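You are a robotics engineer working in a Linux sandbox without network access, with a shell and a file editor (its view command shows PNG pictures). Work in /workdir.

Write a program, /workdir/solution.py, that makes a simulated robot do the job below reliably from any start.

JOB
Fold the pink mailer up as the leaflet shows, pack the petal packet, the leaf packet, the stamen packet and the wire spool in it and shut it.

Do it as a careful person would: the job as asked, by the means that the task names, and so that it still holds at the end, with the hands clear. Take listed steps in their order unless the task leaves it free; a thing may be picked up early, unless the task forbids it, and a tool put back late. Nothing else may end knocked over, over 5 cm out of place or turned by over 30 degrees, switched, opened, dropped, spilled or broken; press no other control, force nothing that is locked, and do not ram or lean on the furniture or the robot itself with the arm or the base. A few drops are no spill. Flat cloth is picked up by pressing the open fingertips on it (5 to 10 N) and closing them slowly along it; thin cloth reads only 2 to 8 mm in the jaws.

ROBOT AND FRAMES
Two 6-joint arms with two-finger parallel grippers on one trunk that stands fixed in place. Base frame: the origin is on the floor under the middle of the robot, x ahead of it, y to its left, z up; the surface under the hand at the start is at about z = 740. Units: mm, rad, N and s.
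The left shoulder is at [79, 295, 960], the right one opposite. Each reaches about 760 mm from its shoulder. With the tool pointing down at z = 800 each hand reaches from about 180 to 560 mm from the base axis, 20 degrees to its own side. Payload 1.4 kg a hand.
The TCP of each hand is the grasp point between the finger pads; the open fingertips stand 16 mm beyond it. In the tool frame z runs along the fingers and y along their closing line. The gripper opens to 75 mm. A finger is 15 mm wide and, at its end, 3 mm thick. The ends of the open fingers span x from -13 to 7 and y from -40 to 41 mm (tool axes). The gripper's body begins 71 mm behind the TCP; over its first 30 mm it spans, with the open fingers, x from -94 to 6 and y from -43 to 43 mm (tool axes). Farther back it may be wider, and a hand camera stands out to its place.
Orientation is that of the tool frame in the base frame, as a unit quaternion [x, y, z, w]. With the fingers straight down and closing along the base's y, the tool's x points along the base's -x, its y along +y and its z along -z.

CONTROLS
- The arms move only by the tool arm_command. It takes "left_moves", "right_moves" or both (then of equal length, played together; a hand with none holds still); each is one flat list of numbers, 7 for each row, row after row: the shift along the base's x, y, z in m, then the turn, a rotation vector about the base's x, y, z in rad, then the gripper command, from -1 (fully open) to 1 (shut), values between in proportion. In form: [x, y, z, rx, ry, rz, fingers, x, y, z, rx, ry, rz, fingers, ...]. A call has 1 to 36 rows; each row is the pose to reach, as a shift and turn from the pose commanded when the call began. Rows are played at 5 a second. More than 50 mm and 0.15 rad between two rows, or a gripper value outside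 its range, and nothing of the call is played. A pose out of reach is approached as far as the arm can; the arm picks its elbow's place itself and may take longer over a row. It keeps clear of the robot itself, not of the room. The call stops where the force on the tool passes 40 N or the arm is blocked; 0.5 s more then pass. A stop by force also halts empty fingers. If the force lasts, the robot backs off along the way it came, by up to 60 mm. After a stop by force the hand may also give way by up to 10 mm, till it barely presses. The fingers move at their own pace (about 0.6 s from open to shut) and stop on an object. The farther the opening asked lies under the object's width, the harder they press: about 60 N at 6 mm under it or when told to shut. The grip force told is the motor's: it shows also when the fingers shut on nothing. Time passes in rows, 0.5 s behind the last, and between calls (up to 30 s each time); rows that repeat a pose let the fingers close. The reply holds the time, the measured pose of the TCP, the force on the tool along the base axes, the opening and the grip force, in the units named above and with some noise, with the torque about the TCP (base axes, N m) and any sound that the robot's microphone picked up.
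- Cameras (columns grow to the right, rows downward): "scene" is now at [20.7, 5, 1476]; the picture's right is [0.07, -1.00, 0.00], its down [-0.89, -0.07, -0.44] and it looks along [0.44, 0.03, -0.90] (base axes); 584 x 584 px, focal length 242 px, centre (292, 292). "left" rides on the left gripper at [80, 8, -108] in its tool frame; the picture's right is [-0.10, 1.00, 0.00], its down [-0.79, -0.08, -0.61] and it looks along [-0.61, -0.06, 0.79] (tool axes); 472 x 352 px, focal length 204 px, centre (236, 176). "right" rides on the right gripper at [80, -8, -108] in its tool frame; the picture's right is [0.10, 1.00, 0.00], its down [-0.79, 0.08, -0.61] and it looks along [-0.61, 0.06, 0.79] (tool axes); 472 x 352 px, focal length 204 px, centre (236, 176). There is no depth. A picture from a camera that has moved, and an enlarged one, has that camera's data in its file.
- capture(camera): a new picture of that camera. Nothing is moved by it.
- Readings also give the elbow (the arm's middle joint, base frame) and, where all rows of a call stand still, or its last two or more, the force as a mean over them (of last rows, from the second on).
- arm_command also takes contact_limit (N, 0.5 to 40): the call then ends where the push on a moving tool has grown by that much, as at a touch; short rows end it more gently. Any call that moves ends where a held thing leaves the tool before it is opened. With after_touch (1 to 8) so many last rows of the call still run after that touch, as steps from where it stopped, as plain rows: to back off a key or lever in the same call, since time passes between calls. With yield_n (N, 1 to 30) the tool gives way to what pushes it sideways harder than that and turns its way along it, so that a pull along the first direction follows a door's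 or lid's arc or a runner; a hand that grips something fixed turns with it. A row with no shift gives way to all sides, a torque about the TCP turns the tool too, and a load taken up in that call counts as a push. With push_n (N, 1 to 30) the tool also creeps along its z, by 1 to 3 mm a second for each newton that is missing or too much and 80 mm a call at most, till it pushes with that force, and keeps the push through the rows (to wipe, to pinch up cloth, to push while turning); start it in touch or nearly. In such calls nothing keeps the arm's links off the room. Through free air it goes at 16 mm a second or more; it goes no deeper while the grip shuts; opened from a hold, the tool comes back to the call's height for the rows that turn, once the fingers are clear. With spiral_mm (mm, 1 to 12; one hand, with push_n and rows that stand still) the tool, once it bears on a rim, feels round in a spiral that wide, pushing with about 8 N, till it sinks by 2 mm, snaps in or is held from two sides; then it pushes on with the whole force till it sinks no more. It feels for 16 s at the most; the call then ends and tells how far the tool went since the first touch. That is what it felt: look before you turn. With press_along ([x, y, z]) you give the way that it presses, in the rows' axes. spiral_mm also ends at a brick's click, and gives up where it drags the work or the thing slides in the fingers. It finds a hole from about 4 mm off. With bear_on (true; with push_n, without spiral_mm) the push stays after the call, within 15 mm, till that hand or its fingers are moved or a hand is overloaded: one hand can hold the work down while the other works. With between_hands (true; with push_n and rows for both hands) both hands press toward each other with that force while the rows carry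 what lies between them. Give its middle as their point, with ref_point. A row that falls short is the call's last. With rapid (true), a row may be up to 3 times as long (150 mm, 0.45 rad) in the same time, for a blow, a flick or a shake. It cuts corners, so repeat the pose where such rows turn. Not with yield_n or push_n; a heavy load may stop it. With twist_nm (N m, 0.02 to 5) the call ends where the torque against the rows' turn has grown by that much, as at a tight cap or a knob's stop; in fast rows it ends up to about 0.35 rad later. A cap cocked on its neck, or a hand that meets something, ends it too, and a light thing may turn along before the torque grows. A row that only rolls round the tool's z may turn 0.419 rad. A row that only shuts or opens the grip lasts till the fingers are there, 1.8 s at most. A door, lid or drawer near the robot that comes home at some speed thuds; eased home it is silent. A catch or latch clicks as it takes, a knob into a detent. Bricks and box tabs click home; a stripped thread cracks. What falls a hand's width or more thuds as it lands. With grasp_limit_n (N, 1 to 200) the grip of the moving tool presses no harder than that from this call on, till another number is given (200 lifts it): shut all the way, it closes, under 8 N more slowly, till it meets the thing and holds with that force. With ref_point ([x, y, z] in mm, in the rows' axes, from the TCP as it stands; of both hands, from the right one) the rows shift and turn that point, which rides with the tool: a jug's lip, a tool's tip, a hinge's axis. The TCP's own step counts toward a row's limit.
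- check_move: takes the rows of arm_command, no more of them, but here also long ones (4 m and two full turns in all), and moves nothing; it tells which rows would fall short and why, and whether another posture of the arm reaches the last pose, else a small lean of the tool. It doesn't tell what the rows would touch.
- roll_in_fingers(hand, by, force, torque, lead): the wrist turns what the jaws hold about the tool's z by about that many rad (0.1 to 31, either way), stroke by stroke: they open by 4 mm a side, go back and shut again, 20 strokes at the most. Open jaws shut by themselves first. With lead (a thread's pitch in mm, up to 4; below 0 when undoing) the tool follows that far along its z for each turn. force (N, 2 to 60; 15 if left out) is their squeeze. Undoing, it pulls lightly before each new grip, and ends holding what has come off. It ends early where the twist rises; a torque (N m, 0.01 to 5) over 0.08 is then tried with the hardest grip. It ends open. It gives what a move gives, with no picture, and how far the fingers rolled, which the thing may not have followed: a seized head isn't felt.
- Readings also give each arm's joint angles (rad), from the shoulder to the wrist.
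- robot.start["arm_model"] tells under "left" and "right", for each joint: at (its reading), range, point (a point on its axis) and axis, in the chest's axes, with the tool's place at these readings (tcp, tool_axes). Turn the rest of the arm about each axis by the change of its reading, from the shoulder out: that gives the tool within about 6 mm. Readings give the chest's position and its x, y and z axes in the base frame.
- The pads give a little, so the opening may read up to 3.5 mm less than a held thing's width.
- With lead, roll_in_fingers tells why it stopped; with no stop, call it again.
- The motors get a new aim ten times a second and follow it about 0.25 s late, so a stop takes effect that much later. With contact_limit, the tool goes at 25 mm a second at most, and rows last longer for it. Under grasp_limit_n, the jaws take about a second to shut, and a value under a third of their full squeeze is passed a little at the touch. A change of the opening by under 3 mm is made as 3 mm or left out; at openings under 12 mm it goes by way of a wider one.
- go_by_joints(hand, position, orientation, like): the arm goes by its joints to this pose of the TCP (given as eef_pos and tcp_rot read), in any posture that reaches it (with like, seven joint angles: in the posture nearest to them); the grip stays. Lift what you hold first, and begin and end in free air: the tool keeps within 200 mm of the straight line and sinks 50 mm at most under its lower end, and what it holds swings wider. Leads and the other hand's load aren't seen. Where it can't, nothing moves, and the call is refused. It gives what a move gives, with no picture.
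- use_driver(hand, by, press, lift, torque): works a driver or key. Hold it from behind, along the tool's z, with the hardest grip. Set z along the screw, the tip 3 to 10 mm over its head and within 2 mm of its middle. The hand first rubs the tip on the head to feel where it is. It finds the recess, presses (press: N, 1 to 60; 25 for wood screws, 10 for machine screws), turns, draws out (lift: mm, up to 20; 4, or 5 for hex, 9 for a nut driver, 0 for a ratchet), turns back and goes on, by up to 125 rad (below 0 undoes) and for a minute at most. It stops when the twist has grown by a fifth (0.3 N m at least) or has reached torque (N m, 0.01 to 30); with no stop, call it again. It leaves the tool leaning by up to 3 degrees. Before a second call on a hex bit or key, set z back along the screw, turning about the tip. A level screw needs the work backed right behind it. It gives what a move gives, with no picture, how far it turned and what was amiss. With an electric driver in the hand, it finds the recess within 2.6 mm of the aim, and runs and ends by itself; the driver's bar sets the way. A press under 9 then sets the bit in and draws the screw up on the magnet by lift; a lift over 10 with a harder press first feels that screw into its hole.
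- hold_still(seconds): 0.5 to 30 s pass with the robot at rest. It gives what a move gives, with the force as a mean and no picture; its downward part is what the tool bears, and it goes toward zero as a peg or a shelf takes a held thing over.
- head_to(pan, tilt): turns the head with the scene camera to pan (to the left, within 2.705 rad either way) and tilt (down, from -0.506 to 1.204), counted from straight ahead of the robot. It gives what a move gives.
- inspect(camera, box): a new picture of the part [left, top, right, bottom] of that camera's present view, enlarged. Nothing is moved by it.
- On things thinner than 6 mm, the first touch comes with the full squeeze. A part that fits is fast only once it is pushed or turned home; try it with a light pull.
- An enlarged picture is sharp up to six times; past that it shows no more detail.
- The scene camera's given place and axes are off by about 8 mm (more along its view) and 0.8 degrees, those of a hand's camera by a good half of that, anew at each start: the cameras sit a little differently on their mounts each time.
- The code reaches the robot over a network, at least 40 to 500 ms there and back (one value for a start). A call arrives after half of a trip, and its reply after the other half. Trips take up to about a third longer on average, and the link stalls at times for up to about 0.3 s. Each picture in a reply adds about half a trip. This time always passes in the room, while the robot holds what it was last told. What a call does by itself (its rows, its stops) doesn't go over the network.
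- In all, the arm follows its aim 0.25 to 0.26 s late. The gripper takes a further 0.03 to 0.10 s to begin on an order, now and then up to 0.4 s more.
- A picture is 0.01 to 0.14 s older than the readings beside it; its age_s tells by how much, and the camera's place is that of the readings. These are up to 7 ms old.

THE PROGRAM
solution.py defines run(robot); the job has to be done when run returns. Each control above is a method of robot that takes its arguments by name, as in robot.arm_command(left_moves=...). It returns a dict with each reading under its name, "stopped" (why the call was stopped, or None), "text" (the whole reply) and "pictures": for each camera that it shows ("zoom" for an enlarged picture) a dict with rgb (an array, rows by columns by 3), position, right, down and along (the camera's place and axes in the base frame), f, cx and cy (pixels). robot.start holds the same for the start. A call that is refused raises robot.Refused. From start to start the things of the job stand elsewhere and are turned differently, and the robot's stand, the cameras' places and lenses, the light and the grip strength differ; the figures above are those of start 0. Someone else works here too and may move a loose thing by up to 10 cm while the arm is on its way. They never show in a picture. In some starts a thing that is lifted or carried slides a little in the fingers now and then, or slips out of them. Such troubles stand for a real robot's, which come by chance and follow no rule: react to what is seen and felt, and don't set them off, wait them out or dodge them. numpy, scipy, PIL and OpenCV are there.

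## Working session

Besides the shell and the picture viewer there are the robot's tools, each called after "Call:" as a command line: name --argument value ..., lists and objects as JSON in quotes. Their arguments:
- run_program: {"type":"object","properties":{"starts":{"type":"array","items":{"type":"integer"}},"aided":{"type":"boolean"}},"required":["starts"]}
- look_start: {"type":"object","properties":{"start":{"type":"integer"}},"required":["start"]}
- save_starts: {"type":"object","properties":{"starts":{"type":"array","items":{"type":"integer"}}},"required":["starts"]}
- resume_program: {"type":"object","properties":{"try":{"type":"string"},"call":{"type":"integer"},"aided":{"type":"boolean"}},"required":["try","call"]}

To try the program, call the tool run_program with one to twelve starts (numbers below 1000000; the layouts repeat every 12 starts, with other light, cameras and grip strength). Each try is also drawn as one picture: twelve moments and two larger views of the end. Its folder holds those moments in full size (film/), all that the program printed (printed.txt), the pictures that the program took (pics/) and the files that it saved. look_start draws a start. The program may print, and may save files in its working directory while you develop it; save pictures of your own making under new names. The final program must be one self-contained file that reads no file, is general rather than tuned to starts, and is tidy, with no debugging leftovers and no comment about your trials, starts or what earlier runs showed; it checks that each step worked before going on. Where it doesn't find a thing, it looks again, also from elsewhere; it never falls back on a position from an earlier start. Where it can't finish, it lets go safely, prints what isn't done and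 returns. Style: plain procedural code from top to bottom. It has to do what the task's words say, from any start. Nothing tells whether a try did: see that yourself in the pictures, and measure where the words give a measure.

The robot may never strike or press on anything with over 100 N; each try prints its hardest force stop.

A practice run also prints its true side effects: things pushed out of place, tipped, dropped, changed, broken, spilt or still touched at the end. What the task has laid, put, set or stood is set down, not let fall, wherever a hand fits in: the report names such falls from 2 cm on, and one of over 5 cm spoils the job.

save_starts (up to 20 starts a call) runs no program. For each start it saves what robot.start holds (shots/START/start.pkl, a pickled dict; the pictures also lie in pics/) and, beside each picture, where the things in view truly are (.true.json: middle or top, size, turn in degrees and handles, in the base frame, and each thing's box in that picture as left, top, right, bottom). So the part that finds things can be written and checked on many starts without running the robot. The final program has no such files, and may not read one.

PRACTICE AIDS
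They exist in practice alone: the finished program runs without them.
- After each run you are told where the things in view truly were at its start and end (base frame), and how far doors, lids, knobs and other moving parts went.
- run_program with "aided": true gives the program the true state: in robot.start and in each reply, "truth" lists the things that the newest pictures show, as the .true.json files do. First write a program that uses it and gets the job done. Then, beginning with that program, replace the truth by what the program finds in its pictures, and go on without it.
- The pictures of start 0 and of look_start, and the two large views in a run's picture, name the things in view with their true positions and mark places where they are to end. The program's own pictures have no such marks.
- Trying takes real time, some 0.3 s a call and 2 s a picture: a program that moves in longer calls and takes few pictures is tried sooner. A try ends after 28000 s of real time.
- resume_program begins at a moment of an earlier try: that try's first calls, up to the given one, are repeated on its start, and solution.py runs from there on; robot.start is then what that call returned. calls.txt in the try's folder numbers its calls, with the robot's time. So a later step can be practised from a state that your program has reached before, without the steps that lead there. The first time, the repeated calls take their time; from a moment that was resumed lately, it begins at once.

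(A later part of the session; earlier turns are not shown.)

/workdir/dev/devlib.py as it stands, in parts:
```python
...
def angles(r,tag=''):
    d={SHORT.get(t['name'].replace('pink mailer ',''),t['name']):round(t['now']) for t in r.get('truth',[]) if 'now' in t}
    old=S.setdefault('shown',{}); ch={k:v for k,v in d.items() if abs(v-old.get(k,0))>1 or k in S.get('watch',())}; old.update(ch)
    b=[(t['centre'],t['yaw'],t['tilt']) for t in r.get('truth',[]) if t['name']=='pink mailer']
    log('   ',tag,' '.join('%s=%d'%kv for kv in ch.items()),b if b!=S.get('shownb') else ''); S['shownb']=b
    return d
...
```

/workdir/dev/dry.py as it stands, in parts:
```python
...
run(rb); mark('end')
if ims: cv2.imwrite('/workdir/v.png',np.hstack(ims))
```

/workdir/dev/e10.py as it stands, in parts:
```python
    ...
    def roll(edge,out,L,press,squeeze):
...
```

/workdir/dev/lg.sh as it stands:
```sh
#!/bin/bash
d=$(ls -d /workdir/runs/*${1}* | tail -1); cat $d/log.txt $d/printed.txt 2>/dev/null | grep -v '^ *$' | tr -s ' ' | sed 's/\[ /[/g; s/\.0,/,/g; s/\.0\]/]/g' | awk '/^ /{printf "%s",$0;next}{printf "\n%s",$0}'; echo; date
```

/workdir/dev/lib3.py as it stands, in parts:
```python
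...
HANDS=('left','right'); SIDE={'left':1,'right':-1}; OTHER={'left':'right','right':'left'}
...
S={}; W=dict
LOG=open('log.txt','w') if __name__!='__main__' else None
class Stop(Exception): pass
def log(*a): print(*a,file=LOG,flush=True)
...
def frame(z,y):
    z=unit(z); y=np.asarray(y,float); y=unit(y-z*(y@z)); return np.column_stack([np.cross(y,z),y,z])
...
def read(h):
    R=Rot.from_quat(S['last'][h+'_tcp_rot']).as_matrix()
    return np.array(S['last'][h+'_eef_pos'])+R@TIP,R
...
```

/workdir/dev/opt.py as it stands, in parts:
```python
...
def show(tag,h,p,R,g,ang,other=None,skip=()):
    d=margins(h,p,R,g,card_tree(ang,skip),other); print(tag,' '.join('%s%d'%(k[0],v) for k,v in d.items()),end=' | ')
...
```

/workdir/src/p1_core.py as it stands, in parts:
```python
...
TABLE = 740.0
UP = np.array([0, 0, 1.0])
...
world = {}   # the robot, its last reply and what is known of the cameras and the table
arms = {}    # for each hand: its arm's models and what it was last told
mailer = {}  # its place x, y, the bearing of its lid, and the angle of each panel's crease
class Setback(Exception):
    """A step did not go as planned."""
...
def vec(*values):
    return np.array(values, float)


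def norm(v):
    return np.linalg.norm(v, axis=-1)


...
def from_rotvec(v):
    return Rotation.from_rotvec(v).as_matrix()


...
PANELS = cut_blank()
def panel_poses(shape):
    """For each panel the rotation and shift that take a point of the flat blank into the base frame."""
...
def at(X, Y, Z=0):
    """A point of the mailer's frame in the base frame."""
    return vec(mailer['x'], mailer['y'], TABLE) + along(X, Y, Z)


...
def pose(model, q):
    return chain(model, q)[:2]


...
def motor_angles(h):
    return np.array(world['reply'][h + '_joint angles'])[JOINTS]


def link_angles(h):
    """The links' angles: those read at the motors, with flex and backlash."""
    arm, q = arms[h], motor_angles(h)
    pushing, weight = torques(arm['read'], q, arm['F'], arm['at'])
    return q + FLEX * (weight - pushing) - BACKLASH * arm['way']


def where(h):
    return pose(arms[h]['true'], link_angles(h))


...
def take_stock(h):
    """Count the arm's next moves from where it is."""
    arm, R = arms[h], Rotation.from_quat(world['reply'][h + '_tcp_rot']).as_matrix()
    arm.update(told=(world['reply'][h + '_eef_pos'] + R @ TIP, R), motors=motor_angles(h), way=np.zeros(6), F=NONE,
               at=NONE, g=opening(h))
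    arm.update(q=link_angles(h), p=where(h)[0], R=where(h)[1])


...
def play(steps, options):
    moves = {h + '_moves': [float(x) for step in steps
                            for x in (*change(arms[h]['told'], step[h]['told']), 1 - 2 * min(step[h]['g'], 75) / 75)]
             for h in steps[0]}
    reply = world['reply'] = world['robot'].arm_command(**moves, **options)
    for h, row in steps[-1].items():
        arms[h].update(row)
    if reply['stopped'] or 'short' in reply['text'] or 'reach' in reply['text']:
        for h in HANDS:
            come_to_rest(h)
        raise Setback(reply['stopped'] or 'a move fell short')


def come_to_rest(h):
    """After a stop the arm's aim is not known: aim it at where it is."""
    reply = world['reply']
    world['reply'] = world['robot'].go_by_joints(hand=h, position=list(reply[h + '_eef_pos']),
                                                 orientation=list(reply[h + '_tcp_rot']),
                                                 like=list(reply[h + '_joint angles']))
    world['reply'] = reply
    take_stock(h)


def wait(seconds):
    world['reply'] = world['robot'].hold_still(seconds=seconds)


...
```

```bash
cd /workdir/src; python3 - <<'E'
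s=open('p1_core.py').read()
old=s[s.index("    if reply['stopped'] or 'short'"):s.index("def wait(seconds)")]
new='''    if reply['stopped'] or 'short' in reply['text'] or 'reach' in reply['text']:
        for h in steps[0]:
            take_stock(h)
        raise Setback(reply['stopped'] or 'a move fell short')


def aim_anew(h):
    """After a stop the arm's aim is only roughly known: give it one."""
    reply = world['reply']
    place = dict(position=list(reply[h + '_eef_pos']), orientation=list(reply[h + '_tcp_rot']))
    take_stock(h)
    world['reply'] = world['robot'].go_by_joints(hand=h, like=list(reply[h + '_joint angles']), **place)


'''
s=s.replace(old,new); open('p1_core.py','w').write(s)
E
cat > p2_vision.py <<'E'
# ---------------------------------------------------------------- pictures

def as_view(picture):
    """A picture as its camera's data, its brightness, and how red and how blue it is against green."""
    rgb = np.log(cv2.GaussianBlur(picture['rgb'].astype(np.float32), (0, 0), 0.7) + 8)
    return dict(position=np.array(picture['position'], float), f=picture['f'], centre=vec(picture['cx'], picture['cy']),
                axes=np.column_stack([picture['right'], picture['down'], picture['along']]),
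                bright=np.exp(rgb.max(2)), red=rgb[..., 0] - rgb[..., 1], blue=rgb[..., 2] - rgb[..., 1])


def project(view, points):
    """Column and row of points of the base frame, counted from the middle of the first pixel."""
    seen = (points - view['position']) @ view['axes']
    return view['centre'] - 0.5 + view['f'] * seen[..., :2] / np.maximum(seen[..., 2:], 1)


def cast(view, pixels, z=TABLE):
    """The points at height z that these pixels show."""
    rays = np.insert((pixels + 0.5 - view['centre']) / view['f'], 2, 1, axis=-1) @ view['axes'].T
    return view['position'] + rays * (z - view['position'][2]) / rays[..., 2:]


def sample(image, pixels, outside=0.0):
    return map_coordinates(image, [pixels[..., 1], pixels[..., 0]], order=1, cval=outside)


def shifted(view, errors):
    return dict(view, position=view['position'] + errors[:3], axes=from_rotvec(errors[3:6]) @ view['axes'])


def scene_view(points):
    """A picture of the scene camera, enlarged to these points."""
    pixels = project(world['scene'], np.array(points))
    box = np.clip(np.r_[pixels.min(0), pixels.max(0) + 1], 0, np.tile(2 * world['scene']['centre'], 2))
    reply = world['robot'].inspect(camera='scene', box=[int(edge) for edge in box])
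    return shifted(as_view(reply['pictures']['zoom']), world['scene errors'])


def hand_view(h):
    """A picture of a hand's camera, with the camera's place in the tool frame and the links' angles."""
    view, (p, R) = as_view(world['robot'].capture(camera=h)['pictures'][h]), pose(arms[h]['read'], motor_angles(h))
    return dict(view, position=(view['position'] - p) @ R, axes=R.T @ view['axes'], q=link_angles(h))


def placed(view, model, errors):
    """A hand_view() with the camera's place in the base frame."""
    p, R = pose(model, view['q'])
    return dict(view, position=p + R @ (view['position'] + errors[6:9]),
                axes=R @ from_rotvec(errors[9:12]) @ view['axes'])


def learn_colours(views):
    """Redness and blueness of the card and of the table's wood, as this camera has them."""
    red, blue, bright = (np.concatenate([view[key].ravel()[::5] for view in views]) for key in ('red', 'blue', 'bright'))
    warm = (red > 0.14) & (red < 0.6) & (blue > -1) & (blue < 0.3) & (bright > 90)
    split = -0.2
    for _ in range(8):
        card, wood = (vec(np.median(red[warm & part]), np.median(blue[warm & part]))
                      for part in (blue > split, blue < split))
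        split = (card[1] + wood[1]) / 2
    return card, wood


def card_and_wood(view, colours):
    """Masks of what has the card's colour and of what has the wood's."""
    card, wood = colours
    warm = (view['red'] > card[0] * 0.55) & (view['red'] < card[0] + 0.4) & (view['bright'] > 30)
    bluer = view['blue'] > (card[1] + wood[1]) / 2
    return warm & bluer, ~bluer & (view['red'] > wood[0] * 0.4) & (view['bright'] > 50)


# ---------------------------------------------------------------- the mailer in a picture

def number_blank():
    """A map of the flat blank, a pixel a mm, that holds each panel's number; its origin is at (300, 300)."""
    numbers = np.full((600, 600), -1, np.int16)
    for number, (*_, outline) in enumerate(PANELS.values()):
        cv2.fillPoly(numbers, [np.int32(np.round(np.array(outline) + 300))], number)
    return numbers


def trace_cut_edges():
    """Points 4 mm apart on the blank's cut edges: their panels' numbers, places, outward normals, and whether
    they lie on the outline rather than in a slit."""
    found = []
    for number, (*_, outline) in enumerate(PANELS.values()):
        for a, b in zip(np.array(outline), np.roll(outline, -1, axis=0)):
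            length = norm(b - a)
            for t in np.arange(2, length - 1.9, 4) / length:
                point, out = a + (b - a) * t, vec(b[1] - a[1], a[0] - b[0]) / length
                free = [BLANK[tuple(np.int32(np.round(point + out * gap + 300))[::-1])] < 0 for gap in (1.6, 6)]
                if free[0]:
                    found.append((number, (*point, 0), (*out, 0), free[1]))
    return [np.array(column) for column in zip(*found)]


BLANK = number_blank()
EDGE_PANELS, EDGE_POINTS, EDGE_NORMALS, ON_OUTLINE = trace_cut_edges()
OUTLINES = [np.insert(np.array(outline, float), 2, 0, axis=1) for *_, outline in PANELS.values()]


def mark_card(view):
    """Add maps of the card's faces (1, else -1) and of its cut edges, which show as thin lines without colour."""
    card, _ = card_and_wood(view, world['colours'])
    pale = np.clip(1 - view['red'] / world['colours'][0][0], 0, 0.7) / 0.7
    mm = view['f'] / norm(at(0, 0, 60) - view['position'])
    lines = cv2.morphologyEx(pale, cv2.MORPH_TOPHAT, np.ones((int(7 * mm) | 1,) * 2, np.uint8))
    return dict(view, faces=np.where(card, 1, -1).astype(np.float32), lines=cv2.GaussianBlur(lines, (0, 0), mm), mm=mm)


def likeness(view, shape):
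    """How well a mailer of this shape explains a picture: about the mm² of card that it accounts for."""
    R, t = (np.array(part) for part in zip(*panel_poses(shape).values()))
    eyes = np.einsum('pi,pij->pj', view['position'] - t, R)
    mask = np.zeros(view['faces'].shape, np.uint8)
    for outline, axes, origin, eye in zip(OUTLINES, R, t, eyes):
        face = (outline + 1.5 * np.sign(eye[2]) * UP) @ axes.T + origin
        cv2.fillPoly(mask, [np.int32(8 * project(view, face))], 1, shift=3)
    faces = cv2.mean(view['faces'], mask)[0] * cv2.countNonZero(mask) / view['mm'] ** 2

    rays = eyes[EDGE_PANELS] - EDGE_POINTS
    facing = (rays * EDGE_NORMALS).sum(1) / norm(rays)
    shown = facing > 0.2
    own = EDGE_PANELS[shown]
    points = np.einsum('nij,nj->ni', R[own], EDGE_POINTS[shown]) + t[own]
    flat = (points[None] - t[:, None]) @ R
    part = flat[..., 2:] / (flat[..., 2:] - eyes[:, None, 2:] + 1e-9)
    through = np.clip(flat + (eyes[:, None] - flat) * part + 300.5, 0, 599).astype(int)
    hidden = ((BLANK[through[..., 1], through[..., 0]] == np.arange(len(R))[:, None]) & (part[..., 0] > 0.003)).any(0)
    return faces + 50 * (facing[shown] * ~hidden) @ (sample(view['lines'], project(view, points)) - 0.15)


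def fit_shape(view, shape, free, steps=(8, 4, 2, 1, 0.5)):
    """Change the free parts of a shape till it explains the picture best; creases hold on a little to their angles."""
    ways = [{key: 0.5 if key == 'bearing' else 1} for key in free]
    coupled = [{'back': 1, 'lid': -1.4}, {'lid': 1, 'tuck': -2}, {'x': 1, 'front': -1, 'back': 1}]
    coupled += [{h + first: 1, h + second: -2} for h in HANDS
                for first, second in ((' outer', ' top'), (' outer', ' inner'))]
    ways += [way for way in coupled if set(way) <= set(free)]
    expected = {key: shape[key] for key in free if key in PANELS}

    def merit(trial):
        return likeness(view, trial) - sum(min(abs(trial[key] - angle), 25) for key, angle in expected.items())

    best = merit(shape)
    for step in steps:
        for _ in range(6):
            before = best
            for way in ways:
                for size in (step, -step):
                    while (value := merit(trial := {**shape, **{k: shape[k] + size * v for k, v in way.items()}})) > best:
                        shape, best = trial, value
            if best < before + 3:
                break
    return shape, best


def outline_misfit(view, shape, chosen=None):
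    """For points of the flat blank's outline, how many pixels they lie outside the card in a picture."""
    R, t = panel_poses(shape)['floor']
    points, normals = EDGE_POINTS[ON_OUTLINE] @ R.T + t, EDGE_NORMALS[ON_OUTLINE] @ R.T
    points[:, 2] += np.where(((view['position'] - points) * normals).sum(1) > 0, -0.5, 1.5)
    pixels = project(view, points)
    return sample(view['outside'], pixels, 99) if chosen is None else sample(view['outside'], pixels[chosen])


E
cat > /workdir/dev/v1.py <<'E'
import json,time,sys
exec(open('/workdir/src/p1_core.py').read()); exec(open('/workdir/src/p2_vision.py').read())
np.set_printoptions(precision=2,suppress=True,linewidth=200)
def load(f):
    p=json.load(open(f+'.json')); p['rgb']=cv2.imread(f+'.png')[...,::-1]; return p
def overlay(rgb,view,shape,size=600):
    k=2; im=cv2.resize(rgb[...,::-1],None,fx=k,fy=k,interpolation=cv2.INTER_CUBIC)
    for (R,t),o in zip(panel_poses(shape).values(),OUTLINES):
        cv2.polylines(im,[np.int32(8*(k*project(view,o@R.T+t)+.5))],True,(0,255,0),1,cv2.LINE_AA,3)
    return cv2.resize(im,(size,size*im.shape[0]//im.shape[1]),interpolation=cv2.INTER_AREA)
FLAT={k:0 for k in PANELS if k!='floor'}
def both(**k): return {h+' '+n.replace('_',' '):v for h in HANDS for n,v in k.items()}
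LOCK=dict(front=90,back=90,**both(front_ear=90,back_ear=90,outer=90,top=81,inner=99))
if __name__=='__main__':
  E=vec(-12.3842, 7.0498, -4.6258, -0.0102, -0.0153, -0.011)
  world['colours']=learn_colours([as_view(load('/workdir/runs/020_start0/pics/024_zoom'))]); print(world['colours'],len(EDGE_POINTS))
  cases=[('025_start0/pics/133',dict(x=388,y=48,bearing=-42,front=85,back=88),'390,55,-41 F77 K85 lid7'),
   ('027_start0/pics/192',dict(x=400,y=0,bearing=0,front=88,back=85,**both(front_ear=90,back_ear=90)),'402,3,2 front=80,back=68,lid=6,wingR=10,wingL=16,backearL=77,backearR=81,frontearL=75,frontearR=92'),
   ('034_start0/pics/293',dict(x=400,y=0,bearing=0,**LOCK),'402,-2,-1 lid-1 wingR5 wingL-4'),
   ('038_start0/pics/308',dict(x=420,y=0,bearing=0,tuck=60,**LOCK),'419,-2,0 tuck67 lid-8'),
   ('038_start0/pics/335',dict(x=535,y=0,bearing=0,tuck=60,lid=50,**both(wing=90),**LOCK),'531,-2,0 tuck67 lid43'),
   ('040_start0/pics/360',dict(x=531,y=0,bearing=0,tuck=90,lid=90,**both(wing=90),**LOCK),'shut')]
  ims=[]
  for f,guess,truth in cases:
    p=load('/workdir/runs/'+f+'_zoom'); mailer.update({**FLAT,**guess}); v=mark_card(shifted(as_view(p),E))
    free=[k for k in mailer if 'left top' not in guess or k not in LOCK]
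    t=time.time(); s,b=fit_shape(v,dict(mailer),free)
    print(f,'%.1fs'%(time.time()-t),round(b),round((v['faces']>0).sum()/v['mm']**2),{k.replace('left ','L').replace('right ','R'):round(s[k],1) for k in free if abs(s[k])>1},'\n    ',truth)
    ims.append(overlay(p['rgb'],v,s,450)); ims.append(cv2.resize(np.uint8(np.dstack([v['lines']*255,v['lines']*255,(v['faces']+1)*70]).clip(0,255)),(450,450)))
  cv2.imwrite('/workdir/v.png',np.vstack([np.hstack(ims[i:i+4]) for i in(0,4,8)]))
E
cd /workdir; python3 dev/v1.py
```

```text
(array([0.25, 0.07]), array([ 0.18, -0.34])) 466
025_start0/pics/133 0.7s 62077 73026 {'front': 180.5, 'back': 88.5, 'lid': 5.8, 'tuck': -4.0, 'Louter': -3.5, 'Ltop': 12.0, 'Linner': 4, 'Lwing': 1.5, 'Router': 3.5, 'Rtop': -22.0, 'Rback ear': -3.5, 'Rwing': 2, 'x': 389, 'y': 49.5, 'bearing': -41.5} 
     390,55,-41 F77 K85 lid7
027_start0/pics/192 0.6s 75563 87442 {'front': 160.5, 'back': 75, 'lid': -5.4, 'tuck': -21.5, 'Louter': -3, 'Ltop': -16, 'Linner': 6, 'Lfront ear': 90, 'Lback ear': 76.5, 'Lwing': 19, 'Router': 10, 'Rtop': -9, 'Rfront ear': 90, 'Rback ear': 81.5, 'Rwing': -10, 'x': 400, 'y': 5} 
     402,3,2 front=80,back=68,lid=6,wingR=10,wingL=16,backearL=77,backearR=81,frontearL=75,frontearR=92
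034_start0/pics/293 0.2s 51424 59622 {'Lwing': -7.5, 'Rwing': 3.0, 'x': 400.5} 
     402,-2,-1 lid-1 wingR5 wingL-4
038_start0/pics/308 0.2s 2599 29426 {'lid': 31.5, 'tuck': 95, 'Lwing': -37.5, 'Rwing': -19.5, 'x': 422, 'y': -7} 
     419,-2,0 tuck67 lid-8
038_start0/pics/335 0.2s 23232 32821 {'lid': 47.5, 'tuck': 67.0, 'Lwing': 87, 'Rwing': 88.5, 'x': 530.0, 'y': -2} 
     531,-2,0 tuck67 lid43
040_start0/pics/360 0.2s 23666 32861 {'lid': 94.5, 'tuck': 90, 'Lwing': 90, 'Rwing': 90, 'x': 529, 'y': -5} 
     shut
```

View /workdir/v.png

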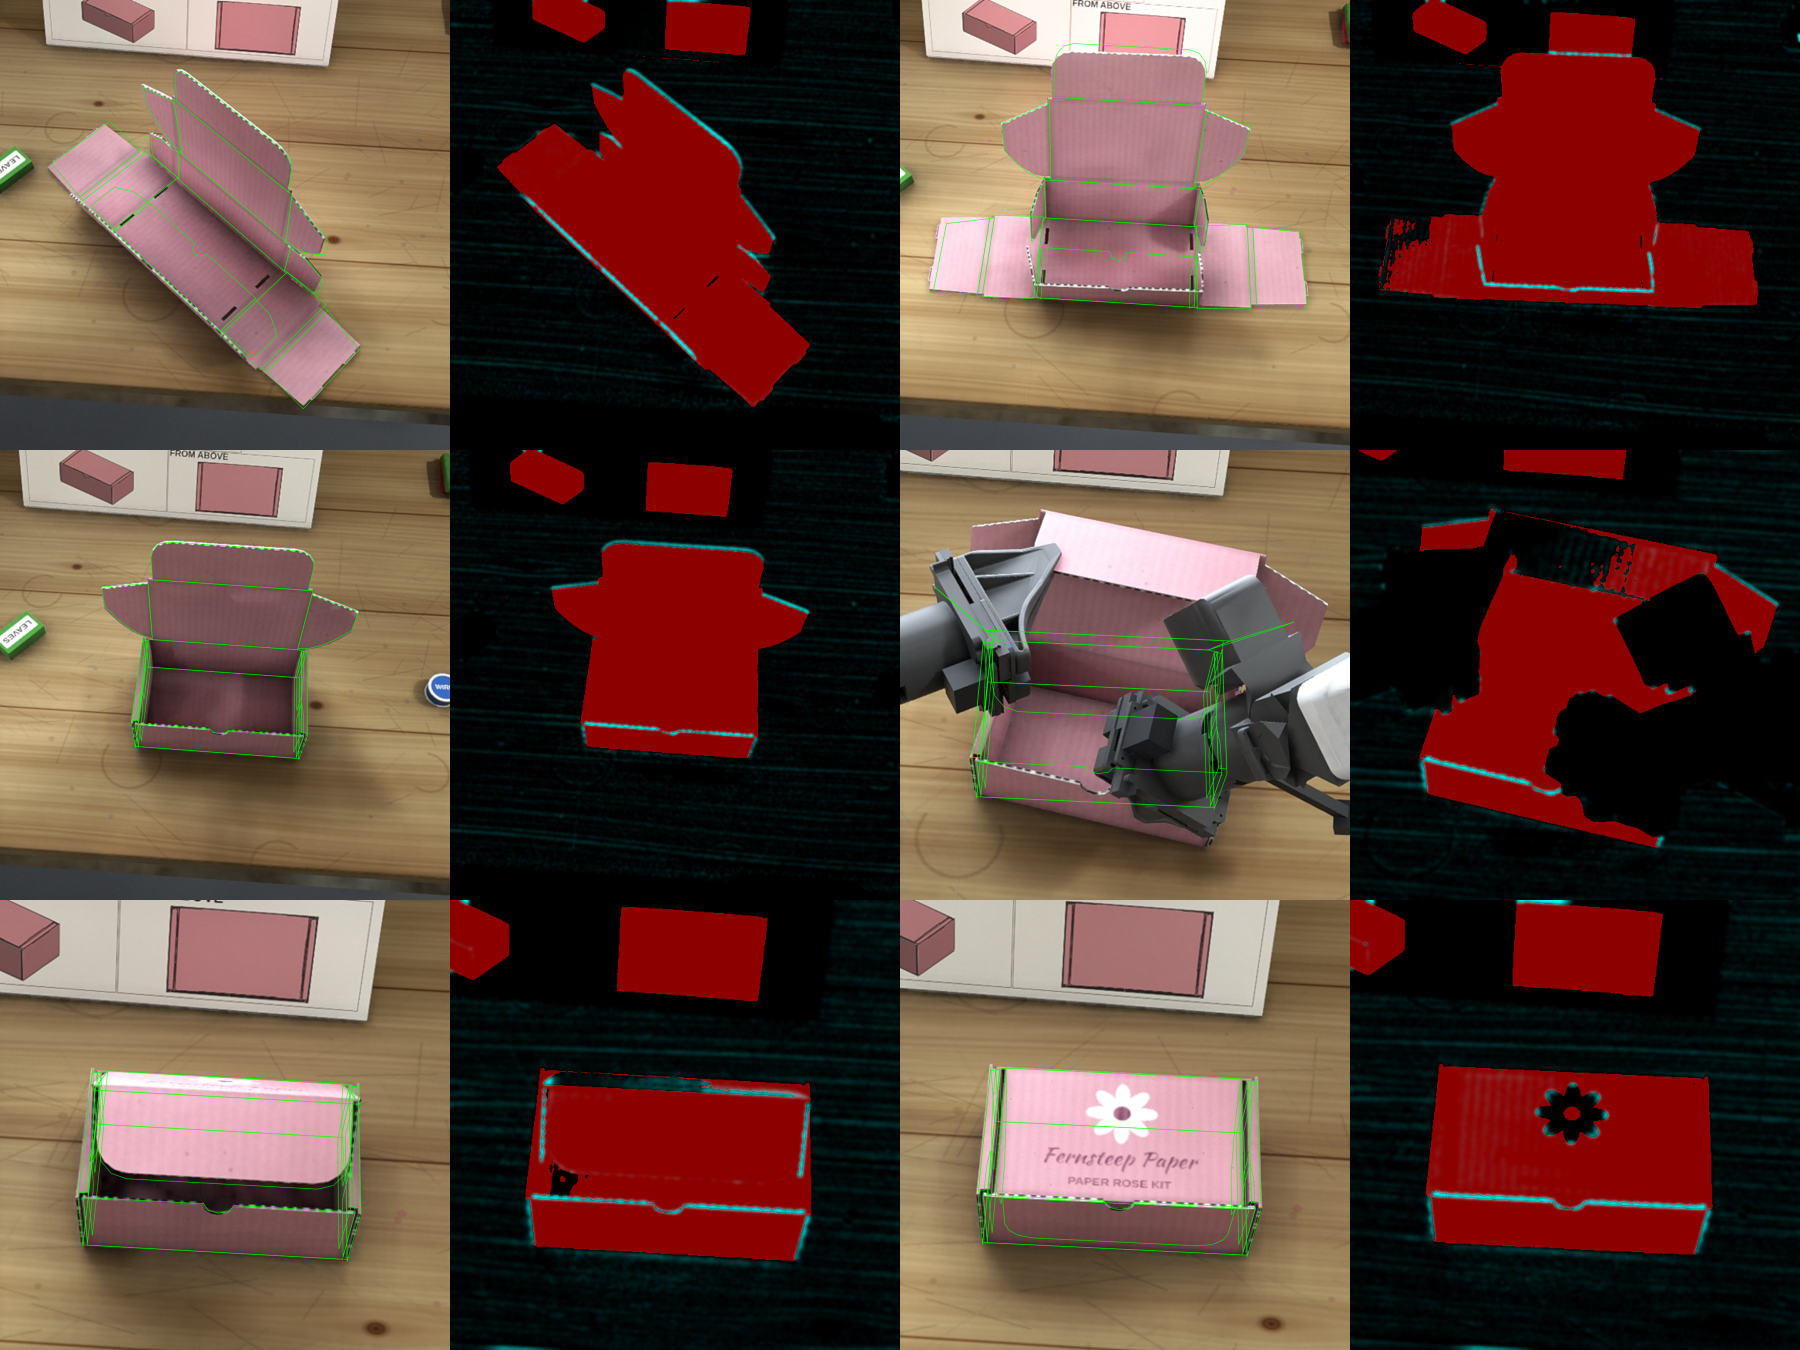

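```bash
cd /workdir/src; python3 - <<'E'
s=open('p2_vision.py').read()
a=s.index("def card_and_wood"); b=s.index("# ---------------------------------------------------------------- the mailer in a picture")
s=s[:a]+'''def card_and_wood(view, colours):
    """Masks of what has the card's colour, also where it is overexposed, and of what has the wood's."""
    card, wood = colours
    red, blue, bright = view['red'], view['blue'], view['bright']
    bluer = blue > (card[1] + wood[1]) / 2
    pink = (red > card[0] * 0.55) & (red < card[0] + 0.45) | (bright > 252) & (red + blue > card.sum() * 0.3)
    return pink & bluer & (bright > 22), ~bluer & (red > wood[0] * 0.4) & (bright > 50)


def largest(mask):
    _, labels, stats, _ = cv2.connectedComponentsWithStats(np.uint8(mask))
    return labels == 1 + np.argmax(np.r_[stats[1:, cv2.CC_STAT_AREA], 0])


def square(size):
    return np.ones((int(size) | 1,) * 2, np.uint8)


'''+s[b:]
a=s.index("def mark_card")
s=s[:a]+'''def mark_card(view):
    """Add maps of the card's faces (1, else -1), of contours and of cut edges, which show as thin pale lines."""
    mm = view['f'] / norm(at(0, 0, 60) - view['position'])
    faces = np.where(card_and_wood(view, world['colours'])[0], 1, -1).astype(np.float32)
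    first = world['first view']
    scale = view['f'] / first['f']
    enlarge = np.c_[scale * np.eye(2), view['centre'] - 0.5 - scale * (first['centre'] - 0.5)]
    faces[(cv2.warpAffine(first['other pink'], enlarge, faces.shape[::-1]) > 0) & (faces > 0)] = 0
    pale = np.clip(1 - view['red'] / world['colours'][0][0], 0, 0.7) / 0.7
    lines = cv2.morphologyEx(pale, cv2.MORPH_TOPHAT, square(7 * mm))
    slope = np.hypot(*np.gradient(np.log(view['bright']))) + np.hypot(*np.gradient(view['blue']))
    return dict(view, mm=mm, faces=faces, lines=cv2.GaussianBlur(lines, (0, 0), mm),
                contours=cv2.GaussianBlur(np.minimum(slope * 8, 1), (0, 0), mm))


def likeness(view, shape):
    """How well a mailer of this shape explains a picture: about the mm² of card that it accounts for."""
    R, t = (np.array(part) for part in zip(*panel_poses(shape).values()))
    eyes = np.einsum('pi,pij->pj', view['position'] - t, R)
    near = 1.5 * np.sign(eyes) * UP
    mask = np.zeros(view['faces'].shape, np.uint8)
    for outline, face, axes, origin in zip(OUTLINES, near, R, t):
        cv2.fillPoly(mask, [np.int32(8 * project(view, (outline + face) @ axes.T + origin))], 1, shift=3)
    faces = cv2.mean(view['faces'], mask)[0] * cv2.countNonZero(mask) / view['mm'] ** 2

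    rays = eyes[EDGE_PANELS] - EDGE_POINTS
    rays /= norm(rays)[:, None]
    facing, length = (rays * EDGE_NORMALS).sum(1), np.hypot((rays * EDGE_NORMALS).sum(1), rays[:, 2])
    points = EDGE_POINTS + near[EDGE_PANELS] * (facing < 0.2)[:, None]
    points = np.einsum('nij,nj->ni', R[EDGE_PANELS], points) + t[EDGE_PANELS]
    flat = (points[None] - t[:, None]) @ R
    part = flat[..., 2:] / (flat[..., 2:] - eyes[:, None, 2:] + 1e-9)
    through = np.clip(flat + (eyes[:, None] - flat) * part + 300.5, 0, 599).astype(int)
    hidden = ((BLANK[through[..., 1], through[..., 0]] == np.arange(len(R))[:, None]) & (part[..., 0] > 0.003)).any(0)
    pixels = project(view, points)
    return faces + ~hidden @ (40 * facing * (facing > 0.2) * (sample(view['lines'], pixels) - 0.15)
                              + 12 * length * (sample(view['contours'], pixels) - 0.3))


def fit_shape(view, shape, creases):
    """Change a shape's place and the angles of these creases till it explains the picture best.
    Where the picture tells little, a crease keeps its angle."""
    expected = {name: shape[name] for name in creases}
    slides = [{'x': 1}, {'y': 1}, {'bearing': 0.5}]
    folds = [{name: 1} for name in creases]
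    pairs = [{'back': 1, 'lid': -1.3}, {'lid': 1, 'tuck': -2}]
    pairs += [{h + ' outer': 1, h + other: -2} for h in HANDS for other in (' top', ' inner')]
    folds += [pair for pair in pairs if set(pair) <= set(creases)]

    def best_of(way, sizes):
        trials = [{**shape, **{key: shape[key] + size * part for key, part in way.items()}} for size in sizes]
        return max((trial for trial in trials if all(-45 < trial[name] < 145 for name in creases)), default=shape,
                   key=lambda trial: likeness(view, trial) - sum(5 * min(abs(trial[name] - angle), 30)
                                                                 for name, angle in expected.items()))

    for reach, ways in ((16, slides), (6, slides), (2, slides), (None, folds), (2, slides + folds), (None, folds),
                        (1, slides + folds), (0.5, slides + folds)):
        for _ in range(8 if reach else 1):
            before = shape
            for way in ways:
                shape = best_of(way, (0, -reach, reach) if reach else np.arange(-120, 121, 3))
            if shape == before:
                break
    return shape


def mark_outside(view, colours):
    """Add a map of how many pixels each one lies outside the card (inside: below 0), and of where that is sure."""
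    card, wood = card_and_wood(view, colours)
    card = largest(cv2.morphologyEx(np.uint8(card), cv2.MORPH_OPEN, square(3)))
    wood = cv2.morphologyEx(np.uint8(wood), cv2.MORPH_OPEN, square(5)) > 0
    to_card, to_wood = (cv2.distanceTransform(np.uint8(~mask), cv2.DIST_L2, cv2.DIST_MASK_PRECISE)
                        for mask in (card, wood))
    hidden = cv2.morphologyEx(np.uint8(~card & ~wood), cv2.MORPH_OPEN, square(5))
    hidden[[0, -1]] = hidden[:, [0, -1]] = 1
    return dict(view, outside=cv2.GaussianBlur(to_card - to_wood, (0, 0), 1), sure=1.0 - cv2.dilate(hidden, square(9)))


def outline_pixels(view, shape):
    """Where the flat blank's outline lies in a picture; of an edge that faces the camera its foot shows."""
    R, t = panel_poses(shape)['floor']
    points, normals = EDGE_POINTS[ON_OUTLINE] @ R.T + t, EDGE_NORMALS[ON_OUTLINE] @ R.T
    points[:, 2] += np.where(((view['position'] - points) * normals).sum(1) > 0, -0.8, 1.5)
    return project(view, points)


def fit_outline(views, pixels_of, spreads):
    """The errors, of about these spreads, with which pixels_of(errors) lie on the blank's outline in all views,
    and the share of the outline that then does."""
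    errors = np.zeros(len(spreads))
    for tolerance in (20, 10, 5, 2.5, 1.5, 1.2):
        seen = [sample(view['sure'], pixels) > 0.5 for view, pixels in zip(views, pixels_of(errors))]

        def misfit(scaled):
            found = np.concatenate([sample(view['outside'], np.clip(pixels[use], 0, vec(*view['sure'].shape[::-1]) - 1))
                                    for view, pixels, use in zip(views, pixels_of(scaled * spreads), seen)])
            return np.r_[found / np.hypot(1, found / tolerance) / 4, scaled]

        fit = least_squares(misfit, errors / spreads + 1e-3, diff_step=1e-2, max_nfev=8)
        errors = fit.x * spreads
    return errors, np.mean(abs(fit.fun[:-len(spreads)]) < 0.25)


'''
open('p2_vision.py','w').write(s)
s=open('../dev/v1.py').read()
s=s.replace("print(world['colours'],len(EDGE_POINTS))","""print(world['colours'],len(EDGE_POINTS))
  f0=as_view(load('/workdir/runs/020_start0/pics/000_scene')); c=card_and_wood(f0,world['colours'])[0]; c[222:]=0; f0['other pink']=cv2.dilate(np.uint8(c),square(3)); world['first view']=f0""")
s=s.replace("free=[k for k in mailer if 'left top' not in guess or k not in LOCK]","free=[k for k in FLAT if ('left top' not in guess or k not in LOCK) and k.split()[-1] not in('outer','top','inner')]")
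s=s.replace("s,b=fit_shape(v,dict(mailer),free)","s=fit_shape(v,dict(mailer),free); b=likeness(v,s); free+=['x','y','bearing']").replace("038_start0/pics/308","038_start0/pics/315").replace("v['lines']*255,v['lines']*255","v['contours']*255,v['lines']*255")
open('../dev/v1.py','w').write(s)
E
cd /workdir; python3 dev/v1.py
```

```text
(array([0.25, 0.07]), array([ 0.18, -0.34])) 466Traceback (most recent call last):
  File "/workdir/dev/v1.py", line 17, in <module>
    f0=as_view(load('/workdir/runs/020_start0/pics/000_scene')); c=card_and_wood(f0,world['colours'])[0]; c[222:]=0; f0['other pink']=cv2.dilate(np.uint8(c),square(3)); world['first view']=f0
               ~~~~^^^^^^^^^^^^^^^^^^^^^^^^^^^^^^^^^^^^^^^^^^^
  File "/workdir/dev/v1.py", line 5, in load
    p=json.load(open(f+'.json')); p['rgb']=cv2.imread(f+'.png')[...,::-1]; return p
                ~~~~^^^^^^^^^^^
FileNotFoundError: [Errno 2] No such file or directory: '/workdir/runs/020_start0/pics/000_scene.json'
```

```bash
cd /workdir; sed -i "s#/workdir/runs/020_start0/pics/000_scene#/workdir/shots/0/pics/000_scene#" dev/v1.py; python3 dev/v1.py
```

```text
(array([0.25, 0.07]), array([ 0.18, -0.34])) 466
025_start0/pics/133 2.1s 66691 66010 {'front': np.float64(78.5), 'back': np.float64(85.0), 'lid': np.float64(5.4), 'tuck': np.float64(5.5), 'Lback ear': np.float64(-9.0), 'Rback ear': np.float64(-9.0), 'Rwing': np.float64(8.5), 'x': 388.5, 'y': 57.0, 'bearing': -41.0} 
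     390,55,-41 F77 K85 lid7
027_start0/pics/192 2.0s 82457 81360 {'front': np.int64(79), 'back': np.float64(71.0), 'lid': np.float64(3.5), 'Lfront ear': np.float64(76.5), 'Lback ear': np.float64(76.5), 'Lwing': np.float64(11.5), 'Rfront ear': np.float64(93.5), 'Rback ear': np.int64(81), 'Rwing': np.float64(3.0), 'x': 402, 'y': 4, 'bearing': 1.2} 
     402,3,2 front=80,back=68,lid=6,wingR=10,wingL=16,backearL=77,backearR=81,frontearL=75,frontearR=92
034_start0/pics/293 0.6s 52519 52174 {'tuck': np.int64(-2), 'Lwing': np.int64(-6), 'x': 401} 
     402,-2,-1 lid-1 wingR5 wingL-4
038_start0/pics/315 0.6s 41544 44053 {'lid': np.float64(5.5), 'tuck': np.float64(33.5), 'Lwing': np.float64(-14.5), 'Rwing': np.float64(-6.5), 'x': 418} 
     419,-2,0 tuck67 lid-8
038_start0/pics/335 0.8s 26022 27201 {'lid': np.int64(47), 'tuck': np.float64(60.0), 'Lwing': np.int64(88), 'Rwing': np.float64(87.5), 'x': 530.5, 'y': -1.5} 
     531,-2,0 tuck67 lid43
040_start0/pics/360 0.7s 24427 26636 {'lid': np.float64(91.0), 'tuck': np.float64(85.5), 'Lwing': np.float64(84.5), 'Rwing': np.int64(90), 'x': 529, 'y': -5} 
     shut
```

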